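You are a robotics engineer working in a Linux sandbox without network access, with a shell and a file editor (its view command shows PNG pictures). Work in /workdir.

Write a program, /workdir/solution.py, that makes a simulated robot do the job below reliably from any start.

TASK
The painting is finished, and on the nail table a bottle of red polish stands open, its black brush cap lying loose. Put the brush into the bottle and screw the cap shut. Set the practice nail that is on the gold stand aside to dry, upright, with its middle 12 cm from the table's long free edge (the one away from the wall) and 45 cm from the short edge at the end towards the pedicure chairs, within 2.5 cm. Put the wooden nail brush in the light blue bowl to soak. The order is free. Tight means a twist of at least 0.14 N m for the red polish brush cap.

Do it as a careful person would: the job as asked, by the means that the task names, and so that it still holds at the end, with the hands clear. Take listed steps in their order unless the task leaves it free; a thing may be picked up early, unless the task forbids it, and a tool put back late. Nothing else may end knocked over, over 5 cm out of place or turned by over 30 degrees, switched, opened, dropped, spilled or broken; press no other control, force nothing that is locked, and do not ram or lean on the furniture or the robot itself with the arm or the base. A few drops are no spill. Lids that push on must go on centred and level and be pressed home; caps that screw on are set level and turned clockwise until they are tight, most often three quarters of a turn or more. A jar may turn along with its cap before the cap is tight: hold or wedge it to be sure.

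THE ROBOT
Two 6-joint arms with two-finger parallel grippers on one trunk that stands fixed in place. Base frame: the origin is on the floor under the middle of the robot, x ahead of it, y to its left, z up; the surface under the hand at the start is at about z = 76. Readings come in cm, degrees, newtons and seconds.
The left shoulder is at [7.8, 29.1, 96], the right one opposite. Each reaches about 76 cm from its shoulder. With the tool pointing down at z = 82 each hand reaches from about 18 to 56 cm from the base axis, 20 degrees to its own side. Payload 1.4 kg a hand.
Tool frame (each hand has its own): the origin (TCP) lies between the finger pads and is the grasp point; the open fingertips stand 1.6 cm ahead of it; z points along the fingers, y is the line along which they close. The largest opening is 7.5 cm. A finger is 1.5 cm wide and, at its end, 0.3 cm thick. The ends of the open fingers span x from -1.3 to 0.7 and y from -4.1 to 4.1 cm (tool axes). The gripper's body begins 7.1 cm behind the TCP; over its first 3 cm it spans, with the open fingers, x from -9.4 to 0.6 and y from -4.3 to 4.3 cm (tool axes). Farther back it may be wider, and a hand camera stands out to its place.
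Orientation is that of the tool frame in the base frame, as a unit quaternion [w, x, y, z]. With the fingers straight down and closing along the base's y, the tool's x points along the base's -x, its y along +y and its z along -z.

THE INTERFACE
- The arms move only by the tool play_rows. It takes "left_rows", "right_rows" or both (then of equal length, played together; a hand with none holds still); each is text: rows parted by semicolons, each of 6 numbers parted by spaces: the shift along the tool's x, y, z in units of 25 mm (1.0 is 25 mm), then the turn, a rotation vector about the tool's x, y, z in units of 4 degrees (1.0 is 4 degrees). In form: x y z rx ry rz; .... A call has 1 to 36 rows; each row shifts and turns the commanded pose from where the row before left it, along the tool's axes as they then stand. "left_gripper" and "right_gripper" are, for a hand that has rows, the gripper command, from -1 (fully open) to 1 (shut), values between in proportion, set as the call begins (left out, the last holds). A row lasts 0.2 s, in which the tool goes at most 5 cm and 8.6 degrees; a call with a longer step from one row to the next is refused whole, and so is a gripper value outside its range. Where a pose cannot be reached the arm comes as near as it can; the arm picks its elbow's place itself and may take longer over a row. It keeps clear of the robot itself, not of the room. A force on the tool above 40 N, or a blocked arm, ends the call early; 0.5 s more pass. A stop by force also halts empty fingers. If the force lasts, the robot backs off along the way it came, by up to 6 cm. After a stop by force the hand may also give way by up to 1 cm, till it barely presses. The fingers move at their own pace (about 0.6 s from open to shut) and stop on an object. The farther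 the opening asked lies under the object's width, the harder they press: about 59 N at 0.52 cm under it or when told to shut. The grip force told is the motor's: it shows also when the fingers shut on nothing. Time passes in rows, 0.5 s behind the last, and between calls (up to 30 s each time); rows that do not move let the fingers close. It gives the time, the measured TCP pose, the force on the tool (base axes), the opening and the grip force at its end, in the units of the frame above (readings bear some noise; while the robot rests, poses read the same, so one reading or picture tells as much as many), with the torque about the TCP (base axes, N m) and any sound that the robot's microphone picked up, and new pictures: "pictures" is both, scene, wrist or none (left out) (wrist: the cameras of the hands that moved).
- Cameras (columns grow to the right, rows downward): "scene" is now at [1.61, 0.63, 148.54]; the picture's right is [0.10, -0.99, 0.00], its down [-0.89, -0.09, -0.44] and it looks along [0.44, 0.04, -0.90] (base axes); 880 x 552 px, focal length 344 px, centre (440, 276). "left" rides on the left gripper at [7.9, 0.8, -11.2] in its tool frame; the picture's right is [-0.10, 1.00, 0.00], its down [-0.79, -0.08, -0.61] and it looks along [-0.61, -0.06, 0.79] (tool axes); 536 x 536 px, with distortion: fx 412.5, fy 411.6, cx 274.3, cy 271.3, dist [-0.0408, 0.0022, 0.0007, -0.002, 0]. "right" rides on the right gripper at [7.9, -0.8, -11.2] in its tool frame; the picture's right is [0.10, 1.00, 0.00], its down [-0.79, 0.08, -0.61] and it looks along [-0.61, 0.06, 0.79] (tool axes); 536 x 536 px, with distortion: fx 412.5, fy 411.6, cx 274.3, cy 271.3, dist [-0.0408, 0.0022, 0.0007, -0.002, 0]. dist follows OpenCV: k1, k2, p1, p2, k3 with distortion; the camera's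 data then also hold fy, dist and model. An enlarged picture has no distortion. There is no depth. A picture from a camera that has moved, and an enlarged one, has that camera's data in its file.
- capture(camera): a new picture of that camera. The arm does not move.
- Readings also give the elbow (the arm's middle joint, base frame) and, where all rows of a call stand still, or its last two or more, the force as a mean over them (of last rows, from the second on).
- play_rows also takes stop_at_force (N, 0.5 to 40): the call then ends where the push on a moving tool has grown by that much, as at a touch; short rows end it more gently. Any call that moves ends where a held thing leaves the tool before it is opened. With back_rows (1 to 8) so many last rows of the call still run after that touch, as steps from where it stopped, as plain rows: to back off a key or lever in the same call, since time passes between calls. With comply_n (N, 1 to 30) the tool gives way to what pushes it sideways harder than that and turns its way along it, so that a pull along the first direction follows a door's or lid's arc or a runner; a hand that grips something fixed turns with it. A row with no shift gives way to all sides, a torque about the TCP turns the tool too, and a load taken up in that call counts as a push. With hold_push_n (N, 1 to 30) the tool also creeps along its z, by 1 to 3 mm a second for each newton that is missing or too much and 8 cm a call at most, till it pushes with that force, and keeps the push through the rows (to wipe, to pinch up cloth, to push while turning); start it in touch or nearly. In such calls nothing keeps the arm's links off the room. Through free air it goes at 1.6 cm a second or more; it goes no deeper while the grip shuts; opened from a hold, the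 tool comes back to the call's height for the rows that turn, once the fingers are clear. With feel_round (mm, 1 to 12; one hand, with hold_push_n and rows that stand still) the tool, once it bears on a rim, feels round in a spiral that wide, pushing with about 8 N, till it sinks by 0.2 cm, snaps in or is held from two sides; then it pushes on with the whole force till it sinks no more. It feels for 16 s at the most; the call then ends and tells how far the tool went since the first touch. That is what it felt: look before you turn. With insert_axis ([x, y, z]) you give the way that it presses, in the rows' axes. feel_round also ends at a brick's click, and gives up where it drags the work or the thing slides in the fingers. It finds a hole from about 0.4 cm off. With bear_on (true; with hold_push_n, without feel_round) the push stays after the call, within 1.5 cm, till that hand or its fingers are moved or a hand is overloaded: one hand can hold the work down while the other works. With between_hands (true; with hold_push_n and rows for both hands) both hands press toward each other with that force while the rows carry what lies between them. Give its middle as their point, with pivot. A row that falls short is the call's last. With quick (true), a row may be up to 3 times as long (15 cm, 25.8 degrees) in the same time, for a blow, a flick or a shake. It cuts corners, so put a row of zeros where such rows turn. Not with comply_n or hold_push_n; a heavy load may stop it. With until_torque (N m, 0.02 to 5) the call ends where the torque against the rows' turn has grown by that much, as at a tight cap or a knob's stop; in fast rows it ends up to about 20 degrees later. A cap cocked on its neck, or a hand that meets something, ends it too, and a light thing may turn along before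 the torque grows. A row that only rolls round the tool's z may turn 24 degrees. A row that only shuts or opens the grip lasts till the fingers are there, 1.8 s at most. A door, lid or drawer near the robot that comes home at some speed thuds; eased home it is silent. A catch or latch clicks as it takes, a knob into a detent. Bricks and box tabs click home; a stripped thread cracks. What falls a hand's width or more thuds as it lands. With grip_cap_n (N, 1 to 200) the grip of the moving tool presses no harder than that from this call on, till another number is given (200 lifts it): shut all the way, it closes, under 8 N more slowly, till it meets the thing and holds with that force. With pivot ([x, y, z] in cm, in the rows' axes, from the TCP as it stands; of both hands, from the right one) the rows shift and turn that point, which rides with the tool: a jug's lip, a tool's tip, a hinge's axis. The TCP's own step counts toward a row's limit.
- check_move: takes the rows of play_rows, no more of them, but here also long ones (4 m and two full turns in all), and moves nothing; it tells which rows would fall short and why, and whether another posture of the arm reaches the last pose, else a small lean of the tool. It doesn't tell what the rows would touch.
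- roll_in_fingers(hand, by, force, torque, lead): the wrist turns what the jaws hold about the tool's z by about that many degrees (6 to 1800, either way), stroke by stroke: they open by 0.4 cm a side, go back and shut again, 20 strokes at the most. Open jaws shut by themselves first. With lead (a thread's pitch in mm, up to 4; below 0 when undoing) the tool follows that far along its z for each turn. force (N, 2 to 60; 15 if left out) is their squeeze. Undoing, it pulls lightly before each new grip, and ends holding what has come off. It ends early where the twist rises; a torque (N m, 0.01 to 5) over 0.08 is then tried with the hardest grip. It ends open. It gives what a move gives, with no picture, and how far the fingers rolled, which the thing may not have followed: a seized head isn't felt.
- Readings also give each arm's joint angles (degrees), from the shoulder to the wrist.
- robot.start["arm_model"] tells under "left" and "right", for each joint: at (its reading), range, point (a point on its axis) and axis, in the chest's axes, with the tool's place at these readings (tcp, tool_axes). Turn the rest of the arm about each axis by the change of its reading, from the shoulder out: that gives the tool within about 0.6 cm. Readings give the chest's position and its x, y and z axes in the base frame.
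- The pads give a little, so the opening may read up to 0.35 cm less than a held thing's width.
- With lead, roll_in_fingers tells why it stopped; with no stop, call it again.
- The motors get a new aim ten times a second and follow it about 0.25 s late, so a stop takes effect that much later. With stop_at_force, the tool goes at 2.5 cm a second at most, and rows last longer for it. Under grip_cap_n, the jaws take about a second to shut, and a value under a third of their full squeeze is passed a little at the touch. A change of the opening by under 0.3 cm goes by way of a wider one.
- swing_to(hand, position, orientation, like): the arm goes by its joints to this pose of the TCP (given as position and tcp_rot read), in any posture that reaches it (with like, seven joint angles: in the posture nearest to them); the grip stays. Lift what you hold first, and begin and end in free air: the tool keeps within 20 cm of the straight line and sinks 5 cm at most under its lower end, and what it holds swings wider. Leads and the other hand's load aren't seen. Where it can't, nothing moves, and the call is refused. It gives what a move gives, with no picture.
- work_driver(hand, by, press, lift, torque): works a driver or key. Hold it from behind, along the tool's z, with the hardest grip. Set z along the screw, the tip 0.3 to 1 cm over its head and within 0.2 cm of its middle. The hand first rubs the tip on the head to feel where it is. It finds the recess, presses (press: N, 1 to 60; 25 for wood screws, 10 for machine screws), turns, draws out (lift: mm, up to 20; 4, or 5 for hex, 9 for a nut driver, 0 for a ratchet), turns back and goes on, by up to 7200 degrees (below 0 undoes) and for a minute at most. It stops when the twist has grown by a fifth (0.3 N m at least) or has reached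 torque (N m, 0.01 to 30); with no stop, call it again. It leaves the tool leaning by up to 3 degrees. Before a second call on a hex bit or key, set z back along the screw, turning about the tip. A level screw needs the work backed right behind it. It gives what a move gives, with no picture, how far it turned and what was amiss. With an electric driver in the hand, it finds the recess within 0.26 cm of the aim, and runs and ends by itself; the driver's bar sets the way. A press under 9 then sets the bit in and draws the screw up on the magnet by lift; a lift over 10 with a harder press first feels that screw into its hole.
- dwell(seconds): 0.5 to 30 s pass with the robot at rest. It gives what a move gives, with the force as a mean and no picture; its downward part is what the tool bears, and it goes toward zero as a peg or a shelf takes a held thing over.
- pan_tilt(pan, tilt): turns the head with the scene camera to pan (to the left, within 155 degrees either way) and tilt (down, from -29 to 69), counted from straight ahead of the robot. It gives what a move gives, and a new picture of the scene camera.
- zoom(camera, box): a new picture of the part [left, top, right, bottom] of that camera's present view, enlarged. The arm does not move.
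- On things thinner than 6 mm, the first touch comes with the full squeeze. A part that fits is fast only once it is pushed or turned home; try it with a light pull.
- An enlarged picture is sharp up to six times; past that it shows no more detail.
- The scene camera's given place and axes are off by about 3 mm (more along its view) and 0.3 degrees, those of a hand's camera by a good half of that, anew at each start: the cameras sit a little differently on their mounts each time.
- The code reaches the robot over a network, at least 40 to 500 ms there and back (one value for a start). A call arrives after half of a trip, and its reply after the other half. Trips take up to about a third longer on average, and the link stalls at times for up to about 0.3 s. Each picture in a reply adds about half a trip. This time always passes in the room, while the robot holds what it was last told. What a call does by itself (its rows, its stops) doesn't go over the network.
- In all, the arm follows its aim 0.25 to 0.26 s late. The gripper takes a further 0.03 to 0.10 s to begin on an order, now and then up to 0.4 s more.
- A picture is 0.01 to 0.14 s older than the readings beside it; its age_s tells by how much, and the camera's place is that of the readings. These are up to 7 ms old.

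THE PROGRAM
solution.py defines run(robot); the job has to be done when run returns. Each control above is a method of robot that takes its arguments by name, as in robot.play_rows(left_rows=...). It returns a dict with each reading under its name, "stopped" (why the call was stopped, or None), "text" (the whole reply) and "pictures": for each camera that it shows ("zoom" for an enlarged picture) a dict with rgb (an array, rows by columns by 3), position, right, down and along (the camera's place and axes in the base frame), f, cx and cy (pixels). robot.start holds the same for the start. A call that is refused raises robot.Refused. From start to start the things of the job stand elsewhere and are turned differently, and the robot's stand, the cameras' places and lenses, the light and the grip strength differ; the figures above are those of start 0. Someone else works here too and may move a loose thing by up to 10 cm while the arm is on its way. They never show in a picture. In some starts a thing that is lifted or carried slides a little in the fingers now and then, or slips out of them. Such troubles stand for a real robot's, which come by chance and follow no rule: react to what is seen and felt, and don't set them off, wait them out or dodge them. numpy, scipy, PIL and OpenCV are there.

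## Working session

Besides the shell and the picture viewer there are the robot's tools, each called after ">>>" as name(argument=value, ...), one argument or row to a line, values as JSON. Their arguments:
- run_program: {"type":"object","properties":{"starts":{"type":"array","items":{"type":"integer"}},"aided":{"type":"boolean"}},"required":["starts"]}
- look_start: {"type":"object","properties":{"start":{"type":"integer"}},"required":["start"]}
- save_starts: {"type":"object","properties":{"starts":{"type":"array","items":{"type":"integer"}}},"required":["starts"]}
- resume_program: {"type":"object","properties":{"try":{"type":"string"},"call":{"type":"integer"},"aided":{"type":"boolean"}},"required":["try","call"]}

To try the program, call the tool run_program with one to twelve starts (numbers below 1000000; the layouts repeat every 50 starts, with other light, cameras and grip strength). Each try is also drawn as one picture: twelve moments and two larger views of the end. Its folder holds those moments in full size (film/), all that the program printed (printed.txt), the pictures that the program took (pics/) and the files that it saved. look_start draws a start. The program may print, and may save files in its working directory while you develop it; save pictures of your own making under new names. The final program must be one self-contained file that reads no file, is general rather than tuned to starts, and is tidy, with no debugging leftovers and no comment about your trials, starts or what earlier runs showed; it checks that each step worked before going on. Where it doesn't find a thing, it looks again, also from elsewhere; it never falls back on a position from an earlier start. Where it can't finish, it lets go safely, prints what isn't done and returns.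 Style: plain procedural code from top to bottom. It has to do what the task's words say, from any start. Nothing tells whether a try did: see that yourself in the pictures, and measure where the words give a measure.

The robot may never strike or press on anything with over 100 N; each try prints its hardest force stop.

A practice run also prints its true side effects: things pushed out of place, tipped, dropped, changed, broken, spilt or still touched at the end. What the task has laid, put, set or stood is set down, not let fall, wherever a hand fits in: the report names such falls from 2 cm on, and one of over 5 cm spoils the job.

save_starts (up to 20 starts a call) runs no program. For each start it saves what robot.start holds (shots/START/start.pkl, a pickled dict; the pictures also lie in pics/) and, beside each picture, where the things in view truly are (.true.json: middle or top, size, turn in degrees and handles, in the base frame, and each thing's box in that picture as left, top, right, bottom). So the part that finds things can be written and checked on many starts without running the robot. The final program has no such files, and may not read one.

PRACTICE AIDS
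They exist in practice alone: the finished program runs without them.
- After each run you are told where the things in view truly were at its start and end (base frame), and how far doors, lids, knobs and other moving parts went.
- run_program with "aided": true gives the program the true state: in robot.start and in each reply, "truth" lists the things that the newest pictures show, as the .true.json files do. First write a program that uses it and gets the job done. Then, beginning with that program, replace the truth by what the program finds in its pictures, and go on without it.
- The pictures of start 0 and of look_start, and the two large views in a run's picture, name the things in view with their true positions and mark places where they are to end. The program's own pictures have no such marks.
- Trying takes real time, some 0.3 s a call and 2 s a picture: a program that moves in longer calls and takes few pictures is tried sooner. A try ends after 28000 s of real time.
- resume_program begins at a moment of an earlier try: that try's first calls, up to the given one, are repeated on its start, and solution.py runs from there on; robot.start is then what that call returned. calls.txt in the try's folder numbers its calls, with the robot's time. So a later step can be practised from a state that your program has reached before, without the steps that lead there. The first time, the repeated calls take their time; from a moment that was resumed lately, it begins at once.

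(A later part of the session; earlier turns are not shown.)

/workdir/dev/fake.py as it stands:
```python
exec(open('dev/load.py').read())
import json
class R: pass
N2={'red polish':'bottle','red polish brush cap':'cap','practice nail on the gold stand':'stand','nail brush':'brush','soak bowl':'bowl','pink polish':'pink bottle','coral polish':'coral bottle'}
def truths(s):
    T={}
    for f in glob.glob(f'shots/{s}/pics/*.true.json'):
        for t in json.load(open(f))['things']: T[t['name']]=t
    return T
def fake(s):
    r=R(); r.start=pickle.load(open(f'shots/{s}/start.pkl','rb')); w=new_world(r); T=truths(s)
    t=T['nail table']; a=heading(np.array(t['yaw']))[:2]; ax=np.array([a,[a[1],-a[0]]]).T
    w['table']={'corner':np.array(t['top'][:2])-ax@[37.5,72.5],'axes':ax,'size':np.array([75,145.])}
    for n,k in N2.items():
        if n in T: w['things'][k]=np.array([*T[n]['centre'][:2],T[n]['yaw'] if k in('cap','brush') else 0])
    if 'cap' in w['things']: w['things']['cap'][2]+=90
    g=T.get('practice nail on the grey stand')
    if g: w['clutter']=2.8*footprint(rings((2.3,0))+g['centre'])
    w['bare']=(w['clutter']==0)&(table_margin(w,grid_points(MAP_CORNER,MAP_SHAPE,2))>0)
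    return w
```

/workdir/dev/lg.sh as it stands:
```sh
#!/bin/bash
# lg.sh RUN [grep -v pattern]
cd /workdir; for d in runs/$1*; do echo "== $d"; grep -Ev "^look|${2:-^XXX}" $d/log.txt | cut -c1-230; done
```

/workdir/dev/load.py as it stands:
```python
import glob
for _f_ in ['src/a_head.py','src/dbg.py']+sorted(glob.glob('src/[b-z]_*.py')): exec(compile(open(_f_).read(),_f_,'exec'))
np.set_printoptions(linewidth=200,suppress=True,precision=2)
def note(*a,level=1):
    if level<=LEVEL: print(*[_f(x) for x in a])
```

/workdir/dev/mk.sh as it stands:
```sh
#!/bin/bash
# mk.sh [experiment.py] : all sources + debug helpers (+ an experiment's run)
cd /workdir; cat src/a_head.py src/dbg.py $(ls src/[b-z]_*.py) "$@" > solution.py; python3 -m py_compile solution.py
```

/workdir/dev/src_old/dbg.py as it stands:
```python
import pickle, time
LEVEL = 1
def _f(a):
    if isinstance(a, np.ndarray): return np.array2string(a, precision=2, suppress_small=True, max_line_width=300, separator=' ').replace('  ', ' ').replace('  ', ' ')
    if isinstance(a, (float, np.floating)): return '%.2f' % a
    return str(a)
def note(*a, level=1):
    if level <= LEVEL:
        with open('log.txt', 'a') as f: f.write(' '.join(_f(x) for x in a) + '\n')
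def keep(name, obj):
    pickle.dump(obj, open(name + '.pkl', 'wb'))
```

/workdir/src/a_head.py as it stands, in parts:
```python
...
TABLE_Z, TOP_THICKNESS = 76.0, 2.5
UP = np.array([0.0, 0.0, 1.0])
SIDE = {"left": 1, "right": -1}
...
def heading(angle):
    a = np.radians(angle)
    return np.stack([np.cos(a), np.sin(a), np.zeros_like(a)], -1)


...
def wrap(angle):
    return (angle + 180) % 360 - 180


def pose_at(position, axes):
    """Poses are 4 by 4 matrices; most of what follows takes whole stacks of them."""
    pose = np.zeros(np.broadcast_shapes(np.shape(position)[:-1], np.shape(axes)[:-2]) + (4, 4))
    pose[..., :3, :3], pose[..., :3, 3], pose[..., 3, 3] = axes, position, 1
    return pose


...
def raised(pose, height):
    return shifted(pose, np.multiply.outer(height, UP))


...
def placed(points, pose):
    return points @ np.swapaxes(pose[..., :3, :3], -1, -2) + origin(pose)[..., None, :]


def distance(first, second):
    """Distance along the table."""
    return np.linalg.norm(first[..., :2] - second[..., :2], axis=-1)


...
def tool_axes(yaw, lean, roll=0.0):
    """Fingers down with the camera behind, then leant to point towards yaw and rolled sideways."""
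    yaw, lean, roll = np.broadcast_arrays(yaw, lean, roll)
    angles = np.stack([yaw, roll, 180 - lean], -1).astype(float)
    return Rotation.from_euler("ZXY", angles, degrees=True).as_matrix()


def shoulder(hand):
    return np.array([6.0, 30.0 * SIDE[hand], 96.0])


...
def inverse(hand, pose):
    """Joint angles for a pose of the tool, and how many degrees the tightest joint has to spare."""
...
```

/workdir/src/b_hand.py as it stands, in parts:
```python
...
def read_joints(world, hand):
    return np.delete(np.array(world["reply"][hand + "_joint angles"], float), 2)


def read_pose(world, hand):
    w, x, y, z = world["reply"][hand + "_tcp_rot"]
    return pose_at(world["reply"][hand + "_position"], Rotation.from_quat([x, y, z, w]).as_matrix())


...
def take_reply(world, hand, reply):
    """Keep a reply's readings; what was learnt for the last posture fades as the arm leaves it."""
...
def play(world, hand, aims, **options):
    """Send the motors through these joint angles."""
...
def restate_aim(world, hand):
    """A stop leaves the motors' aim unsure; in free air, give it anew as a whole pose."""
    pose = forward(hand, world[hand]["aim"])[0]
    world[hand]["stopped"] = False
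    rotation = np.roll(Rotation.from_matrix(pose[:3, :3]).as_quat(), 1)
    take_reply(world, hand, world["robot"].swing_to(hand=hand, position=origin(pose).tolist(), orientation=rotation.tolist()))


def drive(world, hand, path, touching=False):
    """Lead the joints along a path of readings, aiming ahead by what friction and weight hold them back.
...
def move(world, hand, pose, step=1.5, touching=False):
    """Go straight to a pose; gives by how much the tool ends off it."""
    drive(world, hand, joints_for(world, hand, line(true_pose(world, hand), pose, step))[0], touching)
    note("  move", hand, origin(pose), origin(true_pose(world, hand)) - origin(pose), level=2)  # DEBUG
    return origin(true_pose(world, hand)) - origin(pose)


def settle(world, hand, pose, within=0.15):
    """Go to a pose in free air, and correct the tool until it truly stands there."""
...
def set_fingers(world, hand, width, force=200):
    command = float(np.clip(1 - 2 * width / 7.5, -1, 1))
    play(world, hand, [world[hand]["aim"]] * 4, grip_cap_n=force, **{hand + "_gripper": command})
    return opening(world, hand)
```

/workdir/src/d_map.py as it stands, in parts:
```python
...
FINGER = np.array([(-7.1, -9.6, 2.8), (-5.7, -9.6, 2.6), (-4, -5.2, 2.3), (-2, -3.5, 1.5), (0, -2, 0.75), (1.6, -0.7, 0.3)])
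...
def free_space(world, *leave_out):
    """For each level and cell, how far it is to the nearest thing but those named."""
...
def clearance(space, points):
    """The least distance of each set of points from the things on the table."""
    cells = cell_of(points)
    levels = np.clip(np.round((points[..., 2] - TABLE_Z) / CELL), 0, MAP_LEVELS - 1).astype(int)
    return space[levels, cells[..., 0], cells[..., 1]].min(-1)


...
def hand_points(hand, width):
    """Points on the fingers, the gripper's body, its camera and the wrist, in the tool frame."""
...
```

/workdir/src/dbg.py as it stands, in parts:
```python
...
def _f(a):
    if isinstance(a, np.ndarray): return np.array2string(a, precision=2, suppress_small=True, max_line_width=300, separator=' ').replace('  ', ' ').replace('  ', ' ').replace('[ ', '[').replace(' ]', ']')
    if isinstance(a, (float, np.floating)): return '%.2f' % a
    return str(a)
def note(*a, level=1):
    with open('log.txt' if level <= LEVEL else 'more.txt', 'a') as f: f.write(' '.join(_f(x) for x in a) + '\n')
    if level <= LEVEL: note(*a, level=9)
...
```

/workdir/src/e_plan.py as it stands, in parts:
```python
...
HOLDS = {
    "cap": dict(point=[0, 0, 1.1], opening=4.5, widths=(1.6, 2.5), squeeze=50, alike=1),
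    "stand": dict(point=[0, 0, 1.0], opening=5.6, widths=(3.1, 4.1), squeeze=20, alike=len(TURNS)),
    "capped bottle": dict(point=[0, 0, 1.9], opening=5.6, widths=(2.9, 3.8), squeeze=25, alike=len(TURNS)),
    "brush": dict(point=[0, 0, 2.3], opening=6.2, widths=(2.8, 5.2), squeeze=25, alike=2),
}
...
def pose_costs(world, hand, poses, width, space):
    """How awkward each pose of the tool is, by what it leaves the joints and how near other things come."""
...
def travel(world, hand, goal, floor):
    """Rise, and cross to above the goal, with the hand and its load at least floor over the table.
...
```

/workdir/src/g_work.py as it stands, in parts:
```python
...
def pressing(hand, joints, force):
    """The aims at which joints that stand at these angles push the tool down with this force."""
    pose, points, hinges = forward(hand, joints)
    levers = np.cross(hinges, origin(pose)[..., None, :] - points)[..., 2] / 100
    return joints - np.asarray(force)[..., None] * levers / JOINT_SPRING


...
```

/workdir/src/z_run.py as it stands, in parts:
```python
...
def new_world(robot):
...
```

View /workdir/pics/a.png

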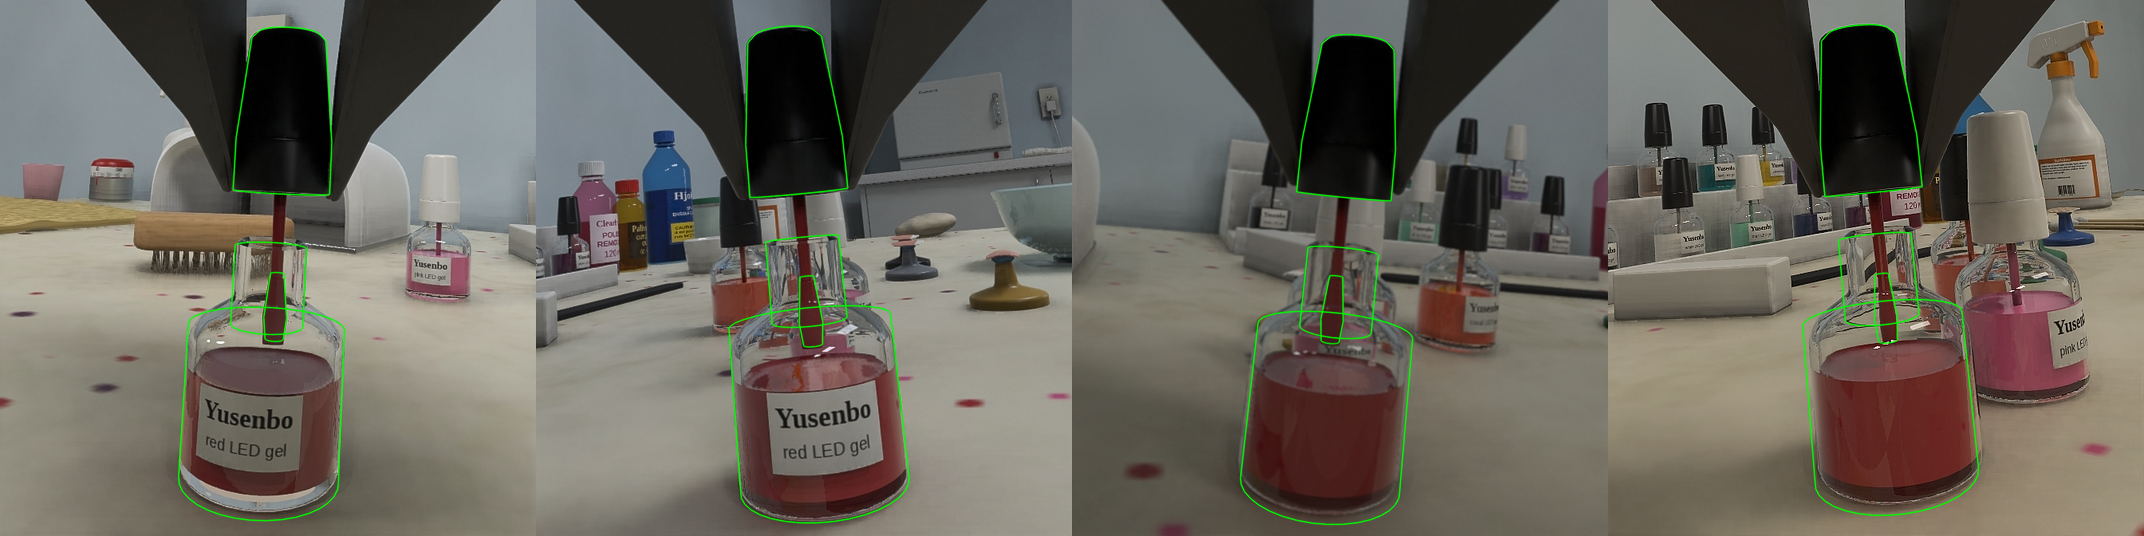

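```bash
cd /workdir; cat > dev/e9.py <<'E'


def run(robot):
    world = new_world(robot); hand = 'left'
    for lean, reach in ((0, 47), (25, 47), (30, 52), (0, 42)):
        p = shoulder(hand) * [1, 1, 0] + reach * heading(-15.0) + (TABLE_Z + 1.6) * UP
        pose = pose_at(p, tool_axes(-15.0, lean))
        travel(world, hand, pose, 5); set_fingers(world, hand, 0)
        settle(world, hand, raised(pose, 2.5), 0.5)
        move(world, hand, raised(pose, -1.5), 0.4, touching=True)
        j = read_joints(world, hand)
        try:
            drive(world, hand, pressing(hand, j, np.linspace(3, 20, 6)), touching=True)
            j = read_joints(world, hand)
            for f in np.arange(27, 42, 1.5):
                play(world, hand, pressing(hand, j, np.array([f, f])))
                note(lean, reach, f, world[hand]['aim'] - read_joints(world, hand), np.array(world['reply'][hand + '_contact_force']))
        except RuntimeError as e:
            pass
        move(world, hand, raised(pose, 5), 0.5, touching=True)
        restate_aim(world, hand)
        if reach > 50:
            move(world, hand, raised(pose, -1.5), 0.4, touching=True)
            a = -read_pose(world, hand)[2, :3]
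            r = robot.play_rows(left_rows=';'.join(['0 0 0 0 0 0'] * 30), hold_push_n=30, insert_axis=a.tolist())
            note(r['text'][:900]); take_reply(world, hand, r); world[hand]['aim'] = read_joints(world, hand)
            move(world, hand, raised(pose, 8), 0.5, touching=True); restate_aim(world, hand)
E
dev/mk.sh dev/e9.py; grep -B3 -A3 "held thing" runs/030*/log.txt | cut -c1-220
```

```text
runs/030_start3/log.txt-  again brush [-0.11 0.01 -3.14] 1.41 4
runs/030_start3/log.txt- grip brush 3.74 [0.11 -0.1 -0.19]
runs/030_start3/log.txt-  travel left 2.00 [10. 10. 9.5 2.]
runs/030_start3/log.txt:STOP left stopped in row 12 (left hand): the held thing left the tool; the commanded pose is now the measured one [] [22.1 39.6 106.8 -10.6 59.2 -56.8]
runs/030_start3/log.txt:SETBACK 293.80 the left arm stopped short (stopped in row 12 (left hand): the held thing left the tool; the commanded pose is now the measured one)
runs/030_start3/log.txt-  travel left 8 [8. 8. 8. 8.]
runs/030_start3/log.txt-SETBACK 305.00 the brush has slipped out of the fingers
runs/030_start3/log.txt-survey | brush [59.8 9.1] 1.04 missing []
```

>>> run_program(
  starts=[1],
  aided=true,
)

```text
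start 1: the program ran to its end; ended at 91 s after 57 calls; force stops 0; side effects: none; picture: runs/031_start1/film.png
truly, at the start (base frame, cm): red polish middle [62.4, 10.9, 78.4], turned -159.0 degrees; practice nail on the gold stand middle [58.3, -10.1, 77.3], turned 89.0 degrees; nail table top [70.5, -7.5, 76.0], turned 0.0 degrees; nail brush middle [69.9, 18.5, 77.7], turned -20.0 degrees; soak bowl middle [51.5, -28.6, 78.8], turned 16.0 degrees; red polish brush cap middle [50.3, -10.1, 77.1], turned 0.0 degrees; pink polish brush cap middle [65.0, 0.0, 80.2], turned -90.0 degrees
truly, at the end (base frame, cm): red polish middle [62.4, 10.9, 78.4], turned -159.0 degrees; practice nail on the gold stand middle [58.3, -10.1, 77.3], turned 89.0 degrees; nail table top [70.5, -7.5, 76.0], turned 0.0 degrees; nail brush middle [69.9, 18.5, 77.7], turned -20.0 degrees; soak bowl middle [51.5, -28.6, 78.8], turned 16.0 degrees; pink polish brush cap middle [65.0, 0.0, 80.2], turned -90.0 degrees; pink polish middle [65.0, 0.0, 78.4], turned -90.0 degrees; red polish brush cap middle [50.3, -10.1, 77.1], turned 0.0 degrees; nail lamp key middle [81.0, 20.0, 85.9], slid to -0.0 (shut 0.0, open 0.2); coral polish brush cap middle [71.0, -7.0, 80.2], turned -70.0 degrees; coral polish middle [71.0, -7.0, 78.4], turned -70.0 degrees; nail lamp middle [85.0, 20.0, 80.8], turned 0.0 degrees; yellow hand towel middle [73.7, 48.2, 76.3], its own corners [[58.3, 33.2, 76.3], [86.5, 32.7, 76.3], [88.1, 61.4, 76.3], [59.8, 62.0, 76.3]], 100% lying open; white buffer block middle [85.0, -3.0, 77.2], turned 25.0 degrees
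truly, parts that move: nail lamp key slides from 0 (shut) to 2 (open) mm: -0 at the start, -0 to -0 on the way, -0 at the end
```

```bash
cd /workdir; dev/lg.sh 031
```

```text
== runs/031_start1
0 47 27.00 [-0.2 8.32 4.47 -6.83 0. -0.] [-0.3 0.7 26.5]
0 47 28.50 [-0.2 8.71 4.49 -7.2 0. -0.] [-0.5 0.9 27.5]
0 47 30.00 [-0.1 9.09 4.81 -7.66 0. -0.1] [-3.5 1. 28.8]
0 47 31.50 [-0.1 9.78 4.63 -7.73 0. -0.] [1.9 -0.7 29.5]
0 47 33.00 [-0.1 9.66 4.86 -8.1 0. -0.] [-3.7 1.6 30.5]
STOP left stopped in row 2 (left hand): the arm was blocked (hand on something outside); the commanded pose is now the measured one [] [15.1 68. 45.5 67.4 90. 0.]
25 47 27.00 [0. 8.75 4.32 9.92 -0.12 0.01] [3.1 -0.9 24.9]
25 47 28.50 [-0.1 9.12 4.4 10.62 -0.12 0.01] [3.7 -1.1 25.4]
25 47 30.00 [0. 9.19 4.68 11.12 -0.12 0.01] [1.8 -0.1 26.8]
25 47 31.50 [0. 9.47 5.17 11.33 -0.13 0.01] [1.6 -0.9 27.4]
25 47 33.00 [0. 9.94 5.55 11.83 -0.23 0.01] [1.3 -1.5 29.2]
25 47 34.50 [0. 10.12 6.34 11.63 -0.23 0.01] [0.3 0.2 30.1]
STOP left stopped in row 1 (left hand): the arm was blocked (hand on something outside); the commanded pose is now the measured one [] [15. 41.6 96.7 16. 90.1 -0.2]
STOP left stopped in row 2 (left hand): the arm was blocked (hand on something outside); the commanded pose is now the measured one [] [15.2 48.3 85.4 16. 90.3 0.]
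time_s: 65.0
left_position: [56.04, 16.61, 77.43]
left_tcp_rot: [0.253, 0.125, 0.959, -0.032]
left_contact_force: [-19.7, 5.2, 31.6]
left_mean force: [-16.99, 4.35, 28.06]
left_ft_torque: [0.09, 0.22, 0.03]
left_grip_width: 0.0
left_grasp_force: 41.2
left_joint angles: [15.0, 49.3, 0.0, 84.7, 16.5, 90.2, 0.1]
left_elbow: [27.2, 24.23, 113.05]
right_position: [25.98, -8.46, 102.8]
right_tcp_rot: [0.003, -0.002, 1.0, 0.001]
right_contact_force: [0.3, -0.6, -0.5]
right_mean force: [-0.04, -0.01, -0.09]
right_ft_torque: [0.0, 0.01, 0.01]
right_grip_width: 7.5
right_grasp_force: 0.1
right_joint angles: [41.6, 12.4, 0.0, 79.7, 87.5, 90.2, 41.4]
right_elbow: [12.14, -25.08, 121.91]
left joints allow a turn about the tool's z of: [120.0, -120.0]
chest position: [-0.07, 0.01, 96.0]
chest axes: [[1.0, 0.0, 0.001], [0.0, 1.0, 0.0001], [-0.001, -0.0001, 1.0]]
head pan, tilt: [-14.1, 56.3]
stops so f
0 42 27.00 [0.1 7.73 3.33 -6.2 -0.1 -0.] [-4.4 0.4 25.4]
0 42 28.50 [0.1 8.06 3.53 -6.46 0. -0.] [-2.3 0.9 27.]
0 42 30.00 [0. 8.29 3.93 -7.12 0. -0.] [-1.8 0.3 28.1]
0 42 31.50 [0. 8.72 3.94 -7.48 -0.1 -0.] [-1.8 0.2 29.2]
0 42 33.00 [0. 8.95 4.14 -7.84 -0.1 -0.] [0. -0.8 31.2]
0 42 34.50 [0. 9.18 4.14 -8. -0.1 -0.] [1.2 -1.3 31.1]
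0 42 36.00 [0. 9.41 4.34 -8.36 -0.1 -0.] [1.2 0. 32.6]
0 42 37.50 [0. 9.84 4.54 -8.72 -0.1 -0.] [-3. 0.5 34.3]
STOP left stopped in row 2 (left hand): the arm was blocked (hand on something outside); the commanded pose is now the measured one [] [15. 53.2 74.8 53.4 90.1 0.]
```

```bash
cd /workdir; cat dev/t_two.py | head -50; for f in dev/e4.py dev/e5.py dev/e6.py; do echo "## $f"; head -c 1500 $f; done; ls runs | head -40 | tr '\n' ' '; grep -h -i -E "itself|collid|other arm|other hand|own body|self" runs/01*/printed.txt runs/01*/log.txt 2>/dev/null | cut -c1-260 | sort | uniq -c | sort -rn | head
```

```text
exec(open('dev/load.py').read())
from scipy.spatial import cKDTree
def box(x,y,z,step=0.4):
    return np.stack(np.meshgrid(*[np.linspace(a,b,int(abs(b-a)/step)+2) for a,b in(x,y,z)]),-1).reshape(-1,3)
def hp(hand,w):
    P=[]
    zs=[-7.1,-4,-2,0,1.6]
    for z in np.linspace(-7.1,1.6,25):
        x=np.interp(z,zs,[-9.4,-5.2,-3.5,-2,-.7]); t=np.interp(z,zs,[2.8,2.3,1.5,.75,.3])
        for s in(1,-1): P.append(box((x,.7),(s*w/2,s*(w/2+t)),(z,z)))
    c=.85*SIDE[hand]
    P+=[box((-9.4,.6),(-4.5,4.5),(-10.1,-7.1)),box((-7.3,-1.5),(-2.9,2.9),(-20,-10),.8),box((7.3,10.1),(c-1.4,c+1.4),(-13.7,-10.9)),box((-2,8),(c-.6,c+.6),(-13.6,-12.2))]
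    return np.vstack(P)
for la in(45,50):
  Ra=tool_axes(0,la); A=hp('left',3.3)@Ra.T+np.array([0,0,1.8])-Ra[:,2]*.9; T=cKDTree(A)
  print('A',la,'lowest',A[:,2].min(), A[A[:,0]<-8,2].min())
  for lb in(-20,-30,-40,-50,60,68):
    o=[]
    for d in range(0,70,10):
        Rb=tool_axes(180*(lb>0)+d,lb); B=hp('right',3.0)@Rb.T+np.array([0,0,6.3])-Rb[:,2]*.8
        near=np.linalg.norm(B-[0,0,6.3],axis=1)<3.5
        o.append('%.1f/%.1f'%(T.query(B[near])[0].min(),T.query(B[~near])[0].min()))
    print(lb,o,'low %.1f'%B[:,2].min())
## dev/e4.py
def jgo(world,h,p,R,n=15):
    drive(world,h,np.linspace(read_joints(world,h),joints_for(world,h,p,R)[0],n)[1:])
def state2(world,tag):
    r=world['reply']
    t={x['name']:x for x in world['robot'].capture(camera='right')['truth']}
    o=[(t[n]['centre'],t[n]['yaw'],t[n]['tilt']) for n in('red polish','red polish brush cap') if n in t]
    rel=wrap(o[1][1]-o[0][1]) if len(o)==2 else None
    note(tag,*[x for h in SIDE for x in(np.r_[r[h+'_contact_force'],r[h+'_ft_torque']],(world[h]['aim']-read_joints(world,h)).round(1))],r['stopped'],*o,'rel',rel,r.get('sound'))

def run(robot):
    world=pickle.load(open('/workdir/runs/013_start28/w.pkl','rb')); world['robot']=robot; A,B='left','right'
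    world['reply']=robot.start; world[B]['aim']=read_joints(world,B)+[0.18,-1.09,-0.08,0.05,-0.55,-0.01]
    b=np.array([*world['P']['bottle'][:2],76])+[.3,-.3,0]
    p,R=true_pose(world,B); move(world,B,p+10*UP,R)
    def poseB(y): 
        R=tool_axes(55+y,63); return b+5.6*UP-R[:,2]*.6,R
    p,R=poseB(30); jgo(world,B,p+6*UP-8*R[:,2],R); hand_look(world,B)
    Ra=tool_axes(55,-37); pa=b+1.9*UP-Ra[:,2]*.6
    swing(world,A,joints_for(world,A,pa+12*UP,Ra)[0]); hand_look(world,A)
    settle(world,A,pa+6*UP,Ra,.3); hand_look(world,A)
    settle(world,A,pa,Ra)
    set_fingers(world,A,0); state2(world,'hold')
    settle(world,B,p-4*heading(85),R,.3); hand_look(world,B); set_fingers(world,B,3.4)
    settle(world,B,p,R); state2(world,'in')
    set_fingers(world,B,0); state2(world,'grip')
    for## dev/e5.py
def put_cap_on(world, hand, seat):
    travel(world, hand, true_pose(world, hand), 3)
    measure_cap(world, hand)
    entry = NECK_TOP - CAP_SEAT + STEM_LENGTH
    pose = tool_for(world, hand, seat)
    travel(world, hand, raised(pose, entry + 1.5), NECK_TOP + 1.5)
    watch(world, hand)
    settle(world, hand, raised(pose, entry + 0.6))
    p = watch(world, hand)
    world['robot'].zoom(camera=hand,box=[130,0,430,300])
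    settle(world, hand, raised(pose, entry + 0.3), 0.1)
    for height in (entry - 0.8,1.6, 1.2):
        miss = move(world, hand, raised(pose, height), 0.25)
        note("  lower", height, miss, truth_of(world, hand, "cap", "bottle"))
    world['robot'].zoom(camera=hand,box=[130,0,430,300])
    world['pose']=pose; world['seat']=seat
    play(world,hand,[world[hand]['aim']])
    keep('w',world)
    raise SystemExit
_run=run
def run(robot):
    try: _run(robot)
    except SystemExit: pass
## dev/e6.py
def run(robot):
    world=pickle.load(open('/workdir/runs/021_start28/w.pkl','rb')); world['robot']=robot; hand='right'
    seat_cap(world,hand,world['pose']); release(world,hand)
    place=world['things']['capped bottle']=world['things'].pop('bottle')
    az=bearing(place-shoulder(hand))
    for lean in (0,20,30,40):
        pose=cap_grip(place,az+30,lean)
        travel(world,hand,pose,9); watch(world,hand); settle(world,hand,pose,.1)
        start=true_pose(world,hand); set_fingers(world,hand,0); q=read_joints(world,hand)
        try:
            for N in (10,18,24,28,32,35,38):
                drive(world,hand,pressing(hand,q,np.linspace(N-3,N,3)),touching=True)
                state(world,hand,'%d %d'%(lean,N),start); note('      ',world[hand]['aim']-read_joints(world,hand),np.linalg.norm(origin(forward(hand,world[hand]['aim'])[0])-origin(read_pose(world,hand))))
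        except RuntimeError as e: state(world,hand,'after',start)
        drive(world, hand, np.linspace(world[hand]["aim"], q, 8), touching=True)
        set_fingers(world,hand,4.5)
010_start10 010_start13 010_start20 010_start21 010_start33 010_start34 010_start39 010_start9 011_start28 012_start28 013_start28 014_start28 015_start28 016_start28 017_start28 018_start28 019_start28 020_start28 021_start28 022_start28 023_start28 024_start28 025_start28 026_start28 027_start28 028_start28 029_start28 030_start0 030_start1 030_start2 030_start3 031_start1 
```

```bash
cd /workdir; cat > dev/t_two.py <<'E'
exec(open('dev/load.py').read())
from scipy.spatial import cKDTree
def box(x,y,z,step=0.4):
    return np.stack(np.meshgrid(*[np.linspace(a,b,int(abs(b-a)/step)+2) for a,b in(x,y,z)]),-1).reshape(-1,3)
def hp(hand,w):
    P=[]
    for z in np.linspace(-7.1,1.6,25):
        x=np.interp(z,FINGER[:,0],FINGER[:,1]); t=np.interp(z,FINGER[:,0],FINGER[:,2])
        for s in(1,-1): P.append(box((x,.7),(s*w/2,s*(w/2+t)),(z,z)))
    c=.85*SIDE[hand]
    P+=[box((-9.4,.6),(-4.5,4.5),(-10.1,-7.1)),box((-7.3,-1.5),(-2.9,2.9),(-20,-10),.8),box((7.3,10.1),(c-1.4,c+1.4),(-13.7,-10.9)),box((-2,8),(c-.6,c+.6),(-13.6,-12.2))]
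    return np.vstack(P)
for la,h,lbs in((48,1.6,(-20,-30,-40,-50,65)),(55,2.4,(-10,-20,-30,-40,-50,65)),(-30,1.5,(-20,-30,-40,-50,55,65)),(-42,2.2,(0,-10,-20,-30,-40,-50,55,65))):
  Ra=tool_axes(0,la); A=hp('left',3.4)@Ra.T+np.array([0,0,h])-Ra[:,2]*.8; T=cKDTree(A)
  print('A',la,h,'lowest %.1f %.1f'%(A[:,2].min(), A[abs(A[:,0])>5,2].min()))
  for lb in lbs:
    o=[]
    for d in range(0,70,10):
      m=[]
      for s in (1,-1):
        Rb=tool_axes(180*((lb>0)==(la>0))+s*d,lb); B=hp('right',3.0)@Rb.T+np.array([0,0,6.3])-Rb[:,2]*.8
        near=np.linalg.norm(B-[0,0,6.3],axis=1)<3.5
        m.append((T.query(B[near])[0].min(),T.query(B[~near])[0].min()))
      o.append('%.1f/%.1f'%tuple(np.min(m,0)))
    print('  ',lb,*o,'low %.1f'%B[:,2].min())
E
python3 dev/t_two.py; cat runs/019*/log.txt | cut -c1-250 | tail -22
```

```text
A 48 1.6 lowest 0.5 1.9
   -20 0.1/0.2 0.0/0.1 0.1/0.0 0.0/0.0 0.0/0.0 0.0/0.0 0.0/0.0 low 5.3
   -30 0.0/0.5 0.1/0.0 0.0/0.1 0.1/0.0 0.0/0.1 0.0/0.0 0.0/0.0 low 5.3
   -40 0.0/0.9 0.1/0.4 0.1/0.2 0.0/0.1 0.0/0.1 0.0/0.0 0.0/0.0 low 5.2
   -50 0.0/1.2 0.0/0.7 0.0/0.3 0.1/0.1 0.0/0.1 0.0/0.0 0.0/0.0 low 3.2
   65 0.1/0.2 0.1/0.0 0.0/0.0 0.0/0.0 0.0/0.0 0.0/0.0 0.0/0.0 low 2.1
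A 55 2.4 lowest 0.8 0.8
   -10 0.1/0.4 0.1/0.0 0.0/0.0 0.0/0.0 0.1/0.0 0.0/0.0 0.0/0.0 low 5.4
   -20 0.2/0.8 0.0/0.4 0.1/0.1 0.0/0.1 0.0/0.1 0.0/0.0 0.0/0.0 low 5.3
   -30 0.1/1.1 0.0/0.7 0.0/0.3 0.1/0.1 0.1/0.0 0.0/0.0 0.0/0.0 low 5.3
   -40 0.1/1.5 0.1/1.0 0.0/0.5 0.0/0.1 0.0/0.1 0.1/0.1 0.0/0.0 low 5.2
   -50 0.1/1.7 0.1/1.3 0.1/0.8 0.0/0.3 0.0/0.2 0.0/0.0 0.0/0.0 low 3.2
   65 0.1/1.1 0.1/0.7 0.1/0.3 0.0/0.1 0.0/0.1 0.1/0.0 0.0/0.0 low 2.1
A -30 1.5 lowest 0.5 2.4
   -20 0.7/0.3 0.4/0.1 0.4/0.1 0.5/0.1 0.4/0.1 0.3/0.1 0.3/0.1 low 5.3
   -30 0.7/1.2 0.4/1.0 0.4/0.8 0.4/0.7 0.4/0.6 0.4/0.6 0.3/0.7 low 5.3
   -40 0.7/1.0 0.5/0.9 0.5/0.9 0.4/0.9 0.4/0.9 0.2/0.9 0.2/0.8 low 5.2
   -50 0.8/2.3 0.6/2.0 0.5/1.8 0.4/1.6 0.4/1.5 0.3/1.0 0.0/0.5 low 3.2
   55 0.9/0.1 0.6/0.0 0.5/0.0 0.4/0.0 0.4/0.0 0.3/0.0 0.2/0.0 low 4.7
   65 0.8/0.1 0.6/0.0 0.4/0.1 0.4/0.1 0.4/0.1 0.3/0.1 0.2/0.1 low 2.1
A -42 2.2 lowest 0.7 0.7
   0 1.0/0.1 0.8/0.1 0.6/0.1 0.6/0.1 0.7/0.1 0.7/0.0 0.6/0.0 low 5.5
   -10 1.0/0.2 0.8/0.2 0.6/0.1 0.7/0.2 0.7/0.2 0.7/0.2 0.6/0.1 low 5.4
   -20 1.0/0.5 0.8/0.3 0.7/0.1 0.7/0.2 0.7/0.2 0.6/0.1 0.6/0.3 low 5.3
   -30 1.1/1.2 0.9/1.0 0.7/0.8 0.8/0.7 0.6/0.5 0.6/0.4 0.5/0.4 low 5.3
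   -40 1.2/2.8 0.9/2.6 0.8/2.3 0.7/2.1 0.6/1.8 0.6/1.5 0.5/1.1 low 5.2
   -50 1.2/3.3 1.0/3.0 0.8/2.6 0.6/2.3 0.6/1.8 0.5/1.3 0.3/0.8 low 3.2
   55 1.2/0.2 1.0/0.1 0.7/0.1 0.6/0.0 0.6/0.0 0.6/0.1 0.6/0.0 low 4.7
   65 1.1/2.2 0.8/1.8 0.7/1.4 0.6/1.0 0.6/0.6 0.6/0.4 0.6/0.1 low 2.1
 turn 24 [-0.9 0.8 2.3 0.02 -0.1 -0.57] [-0. 0.5 0.1 -0.4 0.4 2.7] [ 4.1 0.9 -5.8 -0.02 -0.06 0.58] [ 0. -0.6 0.5 -1.2 1.2 2. ] None ([33.9, -6.7, 78.5], -49.0, 1) ([33.9, -6.7, 80.3], 6.0, 1) rel 55.00 None
[]
 turn 30 [-0.3 1.7 1.9 -0.09 -0.02 -0.5 ] [-0. 0.5 0.1 -0.6 0.3 2.3] [ 2.7 -1. -2.6 0.09 0.04 0.58] [ 0.3 -0.6 0.4 -1.2 1.7 1.6] None ([33.8, -6.8, 78.5], -55.0, 1) ([33.8, -6.8, 80.3], 1.0, 1) rel 56.00 None
[]
 turn 36 [ 2.5 0.8 0.4 -0.09 0.03 -0.78] [-0.1 0.5 0.1 -0.6 0.4 3.7] [ 2.8 -2.6 0. -0.08 0.13 0.89] [ 0.3 -0.3 0.3 -1.4 2.5 2.9] None ([33.6, -6.8, 78.5], -59.0, 2) ([33.6, -6.7, 80.3], -3.0, 2) rel 56.00 None
[]
 turn 42 [ 1.9 2.1 2.3 -0.02 -0.09 -0.78] [-0. 0.5 0.1 -0.6 0.4 3.9] [ 1.9 -3.2 2.7 -0.09 0.13 0.87] [ 0.2 0.1 0.3 -1.3 2.5 3. ] None ([33.6, -6.7, 78.5], -59.0, 2) ([33.6, -6.7, 80.3], -3.0, 2) rel 56.00 None
[]
 turn 48 [ 1.2 1.9 2.6 -0.05 0.01 -0.87] [-0. 0.5 0.1 -0.6 0.4 4.2] [ 0.7 -3.4 0. 0.01 -0.01 0.97] [ 0.2 0. 0.2 -0.3 2.8 3.4] None ([33.6, -6.7, 78.5], -59.0, 2) ([33.6, -6.7, 80.3], -4.0, 2) rel 55.00 None
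[]
 turn 54 [ 1.1 1.3 1.6 -0.06 -0.02 -0.87] [-0. 0.5 0.1 -0.6 0.4 4.4] [ 1.2 -4.3 -3.1 0.08 0. 1.18] [ 0.3 0.1 -0.3 0.3 3.3 3.7] None ([33.6, -6.7, 78.5], -60.0, 2) ([33.6, -6.6, 80.3], -5.0, 2) rel 55.00 None
[]
 turn 60 [ 2.1 1. 1.9 -0.24 0.13 -0.91] [-0. 0.5 0.1 -0.7 0.5 4.5] [-0.6 -4.7 0. 0.25 -0.23 0.96] [ 0.3 0.3 -0.2 0.4 3.1 3.3] None ([33.5, -6.7, 78.5], -60.0, 2) ([33.5, -6.6, 80.3], -5.0, 2) rel 55.00 None
[]
 turn 66 [ 1.4 1.3 1.7 -0.52 0.47 -0.99] [-0. 0.5 -0.1 -1.2 0.8 4.8] [-0.5 -6. -0.4 0.5 -0.6 1.11] [-0.1 0.2 -0.7 1.6 2.7 2.8] None ([33.3, -6.6, 78.5], -61.0, 2) ([33.3, -6.5, 80.3], -5.0, 2) rel 56.00 None
[]
 turn 72 [ 1.9 3.4 1.3 -0.72 0.79 -1.26] [ 0.3 0.5 -0.1 -1.6 1.4 4.9] [-0.8 -6. -3. 0.6 -0.92 1.26] [ 0.2 0.4 -0.6 1.9 3.1 3. ] None ([33.3, -6.4, 78.7], -61.0, 2) ([33.4, -6.3, 80.5], -6.0, 2) rel 55.00 None
[]
 turn 78 [ 1.8 3.9 0.7 -0.74 0.79 -1.12] [ 0.4 0.5 -0.2 -1.8 1.9 4.6] [-2.4 -7.3 1.5 0.65 -0.83 1.2 ] [-0.3 0.6 -0.9 2. 1.8 2.1] None ([33.3, -6.4, 78.8], -60.0, 3) ([33.4, -6.3, 80.6], -5.0, 3) rel 55.00 None
[]
 turn 84 [ 2.3 4.3 1.9 -0.8 1.24 -1.3 ] [ 0.6 0.4 -0.2 -2.1 2.2 4. ] [-3.7 -7.8 0.9 0.7 -1.2 1.37] [-0.3 0.7 -0.7 2. 1.3 1.5] None ([33.4, -6.3, 78.9], -60.0, 3) ([33.5, -6.2, 80.7], -5.0, 3) rel 55.00 None
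[]
```

```bash
cd /workdir; cat > dev/t_two2.py <<'E'
exec(open('dev/fake.py').read())
LEVEL=0
def grip(place,yaws,lean,h):
    axes = tool_axes(yaws, lean)
    return pose_at([*place[:2], TABLE_Z + h] - 0.8 * axes[..., 2], axes)
Y=np.arange(0,360,5.)
for s in range(40):
    w=fake(s); b=w['things']['bottle']; sp=free_space(w,'cap','bottle'); out=[]
    for space in (sp,np.full_like(sp,9)):
      best=[]
      for A,B in (('left','right'),('right','left')):
        ca=pose_costs(w,A,grip(b,Y,-42,2.2),5.2,space); cb=pose_costs(w,B,grip(b,Y,65,6.3),3.4,space)
        for lo,hi in ((-6,6),(-4,4),(-6,2),(-2,6)):
            c=ca+np.max([np.roll(cb,-k) for k in range(lo,hi+1)],0)+(hi-lo<12)
            best.append((round(c.min(),1),A,wrap(Y[c.argmin()]),lo*5,hi*5))
      out.append(min(best))
    print(s,[round(float(distance(b,shoulder(h)))) for h in SIDE],*out[0],'|',*(out[1] if out[0][0]>6 else ''))
E
python3 dev/t_two2.py
```

```text
0 [41, 46] 4.2 left 55.0 -30 10 |
1 [60, 70] inf left 0.0 -30 10 | inf left 0.0 -30 10
2 [52, 54] inf left 0.0 -30 10 | 3.6 left 75.0 -30 30
3 [66, 66] inf left 0.0 -30 10 | inf left 0.0 -30 10
4 [42, 64] 5.0 left 85.0 -30 10 |
5 [57, 58] 8.6 right -85.0 -10 30 | 5.7 left 85.0 -30 10
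6 [56, 63] inf left 0.0 -30 10 | 14.1 left 85.0 -30 10
7 [49, 60] 8.8 left 70.0 -30 30 | 4.2 left 80.0 -30 10
8 [48, 67] 7.9 left 80.0 -30 10 | 7.7 left 80.0 -30 10
9 [45, 35] inf left 0.0 -30 10 | 3.2 right -70.0 -30 30
10 [40, 49] 6.4 right -55.0 -30 30 | 3.2 left 55.0 -30 30
11 [37, 59] 4.0 left 60.0 -30 30 |
12 [56, 51] 4.4 right -80.0 -10 30 |
13 [43, 46] 4.4 left 55.0 -30 10 |
14 [55, 60] inf left 0.0 -30 10 | 5.4 left 85.0 -30 10
15 [36, 46] 3.6 left 75.0 -30 30 |
16 [54, 61] 6.5 left 85.0 -30 10 | 5.9 left 85.0 -30 10
17 [49, 48] 3.3 right -65.0 -30 30 |
18 [36, 55] 3.2 left 65.0 -30 30 |
19 [75, 30] inf left 0.0 -30 10 | inf left 0.0 -30 10
20 [64, 35] 5.0 right -60.0 -30 30 |
21 [43, 47] 3.2 right -60.0 -30 30 |
22 [40, 54] 3.2 left 65.0 -30 30 |
23 [43, 61] 3.4 left 70.0 -30 30 |
24 [54, 71] inf left 0.0 -30 10 | inf left 0.0 -30 10
25 [40, 42] 4.2 right -60.0 -30 30 |
26 [44, 56] 4.8 right -70.0 -30 30 |
27 [57, 57] 16.1 left 80.0 -30 10 | 5.6 left 85.0 -30 10
28 [46, 37] 3.4 right -75.0 -30 30 |
29 [47, 60] inf left 0.0 -30 10 | 4.2 left 80.0 -30 10
30 [32, 55] 3.2 left 80.0 -30 30 |
31 [41, 59] 8.3 left 95.0 -30 10 | 3.2 left 70.0 -30 30
32 [44, 64] 4.4 left 75.0 -30 10 |
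33 [44, 39] 6.5 right -35.0 -30 30 | 3.2 right -65.0 -30 30
34 [38, 56] 5.9 right -65.0 -10 30 |
35 [44, 59] 9.1 left 95.0 -30 10 | 3.2 left 70.0 -30 30
36 [44, 51] 4.6 left 65.0 -30 30 |
37 [40, 55] 3.2 left 65.0 -30 30 |
38 [52, 60] inf left 0.0 -30 10 | 4.7 left 85.0 -30 10
39 [56, 64] inf left 0.0 -30 10 | inf left 0.0 -30 10
```

```bash
cd /workdir; cat > dev/t_take.py <<'E'
exec(open('dev/fake.py').read())
LEVEL=0
def best(w,name,width,leans,rolls,step):
    sp=free_space(w,name); out=[]
    A=np.array([(y,l,r) for y in np.arange(-180,180,step) for l in leans for r in rolls],float)
    axes=tool_axes(*A.T); point=np.array([*w['things'][name][:2],TABLE_Z+HOLDS[name]['point'][2]])
    depth=-(axes[:,2]@hand_points('left',width).T).min(1)
    back=np.maximum(TABLE_Z+depth-point[2],0)/axes[:,2,2]
    P=pose_at(point+back[:,None]*axes[...,2],axes)
    for h in SIDE:
        spare=inverse(h,P)[1]; ok=np.flatnonzero((spare>0)&(back>-1.3))
        if not len(ok): continue
        clear=clearance(sp,placed(hand_points(h,width),P[ok]))
        c=25/spare[ok].clip(0.1,30)+3/clear.clip(0.01,4); i=c.argmin()
        out.append((round(c[i],1),h,_f(A[ok[i]]),round(spare[ok[i]]),round(float(clear[i]),1)))
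    return min(out) if out else (np.inf,)
for s in range(40):
    w=fake(s); t=w['things']; t['capped bottle']=t.pop('bottle'); t.pop('cap',0)
    for name in ('capped bottle','stand'):
        if name=='stand': t.pop('brush',0)
        if name not in t: continue
        a=best(w,name,5.6,[-15,0,15,28,40,48],[0],15)
        if a[0]>5: print(s,name,[round(float(distance(t[name],shoulder(h)))) for h in SIDE],*a,'|',*best(w,name,5.0 if name=='stand' else 4.8,[-15,0,10,20,28,35,42,48,52],[0],7.5),'|',*best(w,name,5.0 if name=='stand' else 4.8,[-15,0,10,20,28,35,42,48,52],[0,-10,10],7.5))
E
python3 dev/t_take.py
```

```text
2 stand [63, 63] 300.8 left [-30. 48. 0.] 29 -0.2 | 17.9 left [-75. 48. 0.] 4 0.2 | 17.9 left [-75. 48. 0.] 4 0.2
3 capped bottle [66, 66] 7.4 left [-45. 48. 0.] 10 0.6 | 5.2 left [-30. 52. 0.] 20 0.8 | 3.7 left [-60. 52. 10.] 17 1.3
9 stand [64, 62] 8.6 left [-60. 48. 0.] 13 0.4 | 4.6 left [-67.5 52. 0.] 13 1.1 | 4.6 left [-67.5 52. 0.] 13 1.1
```

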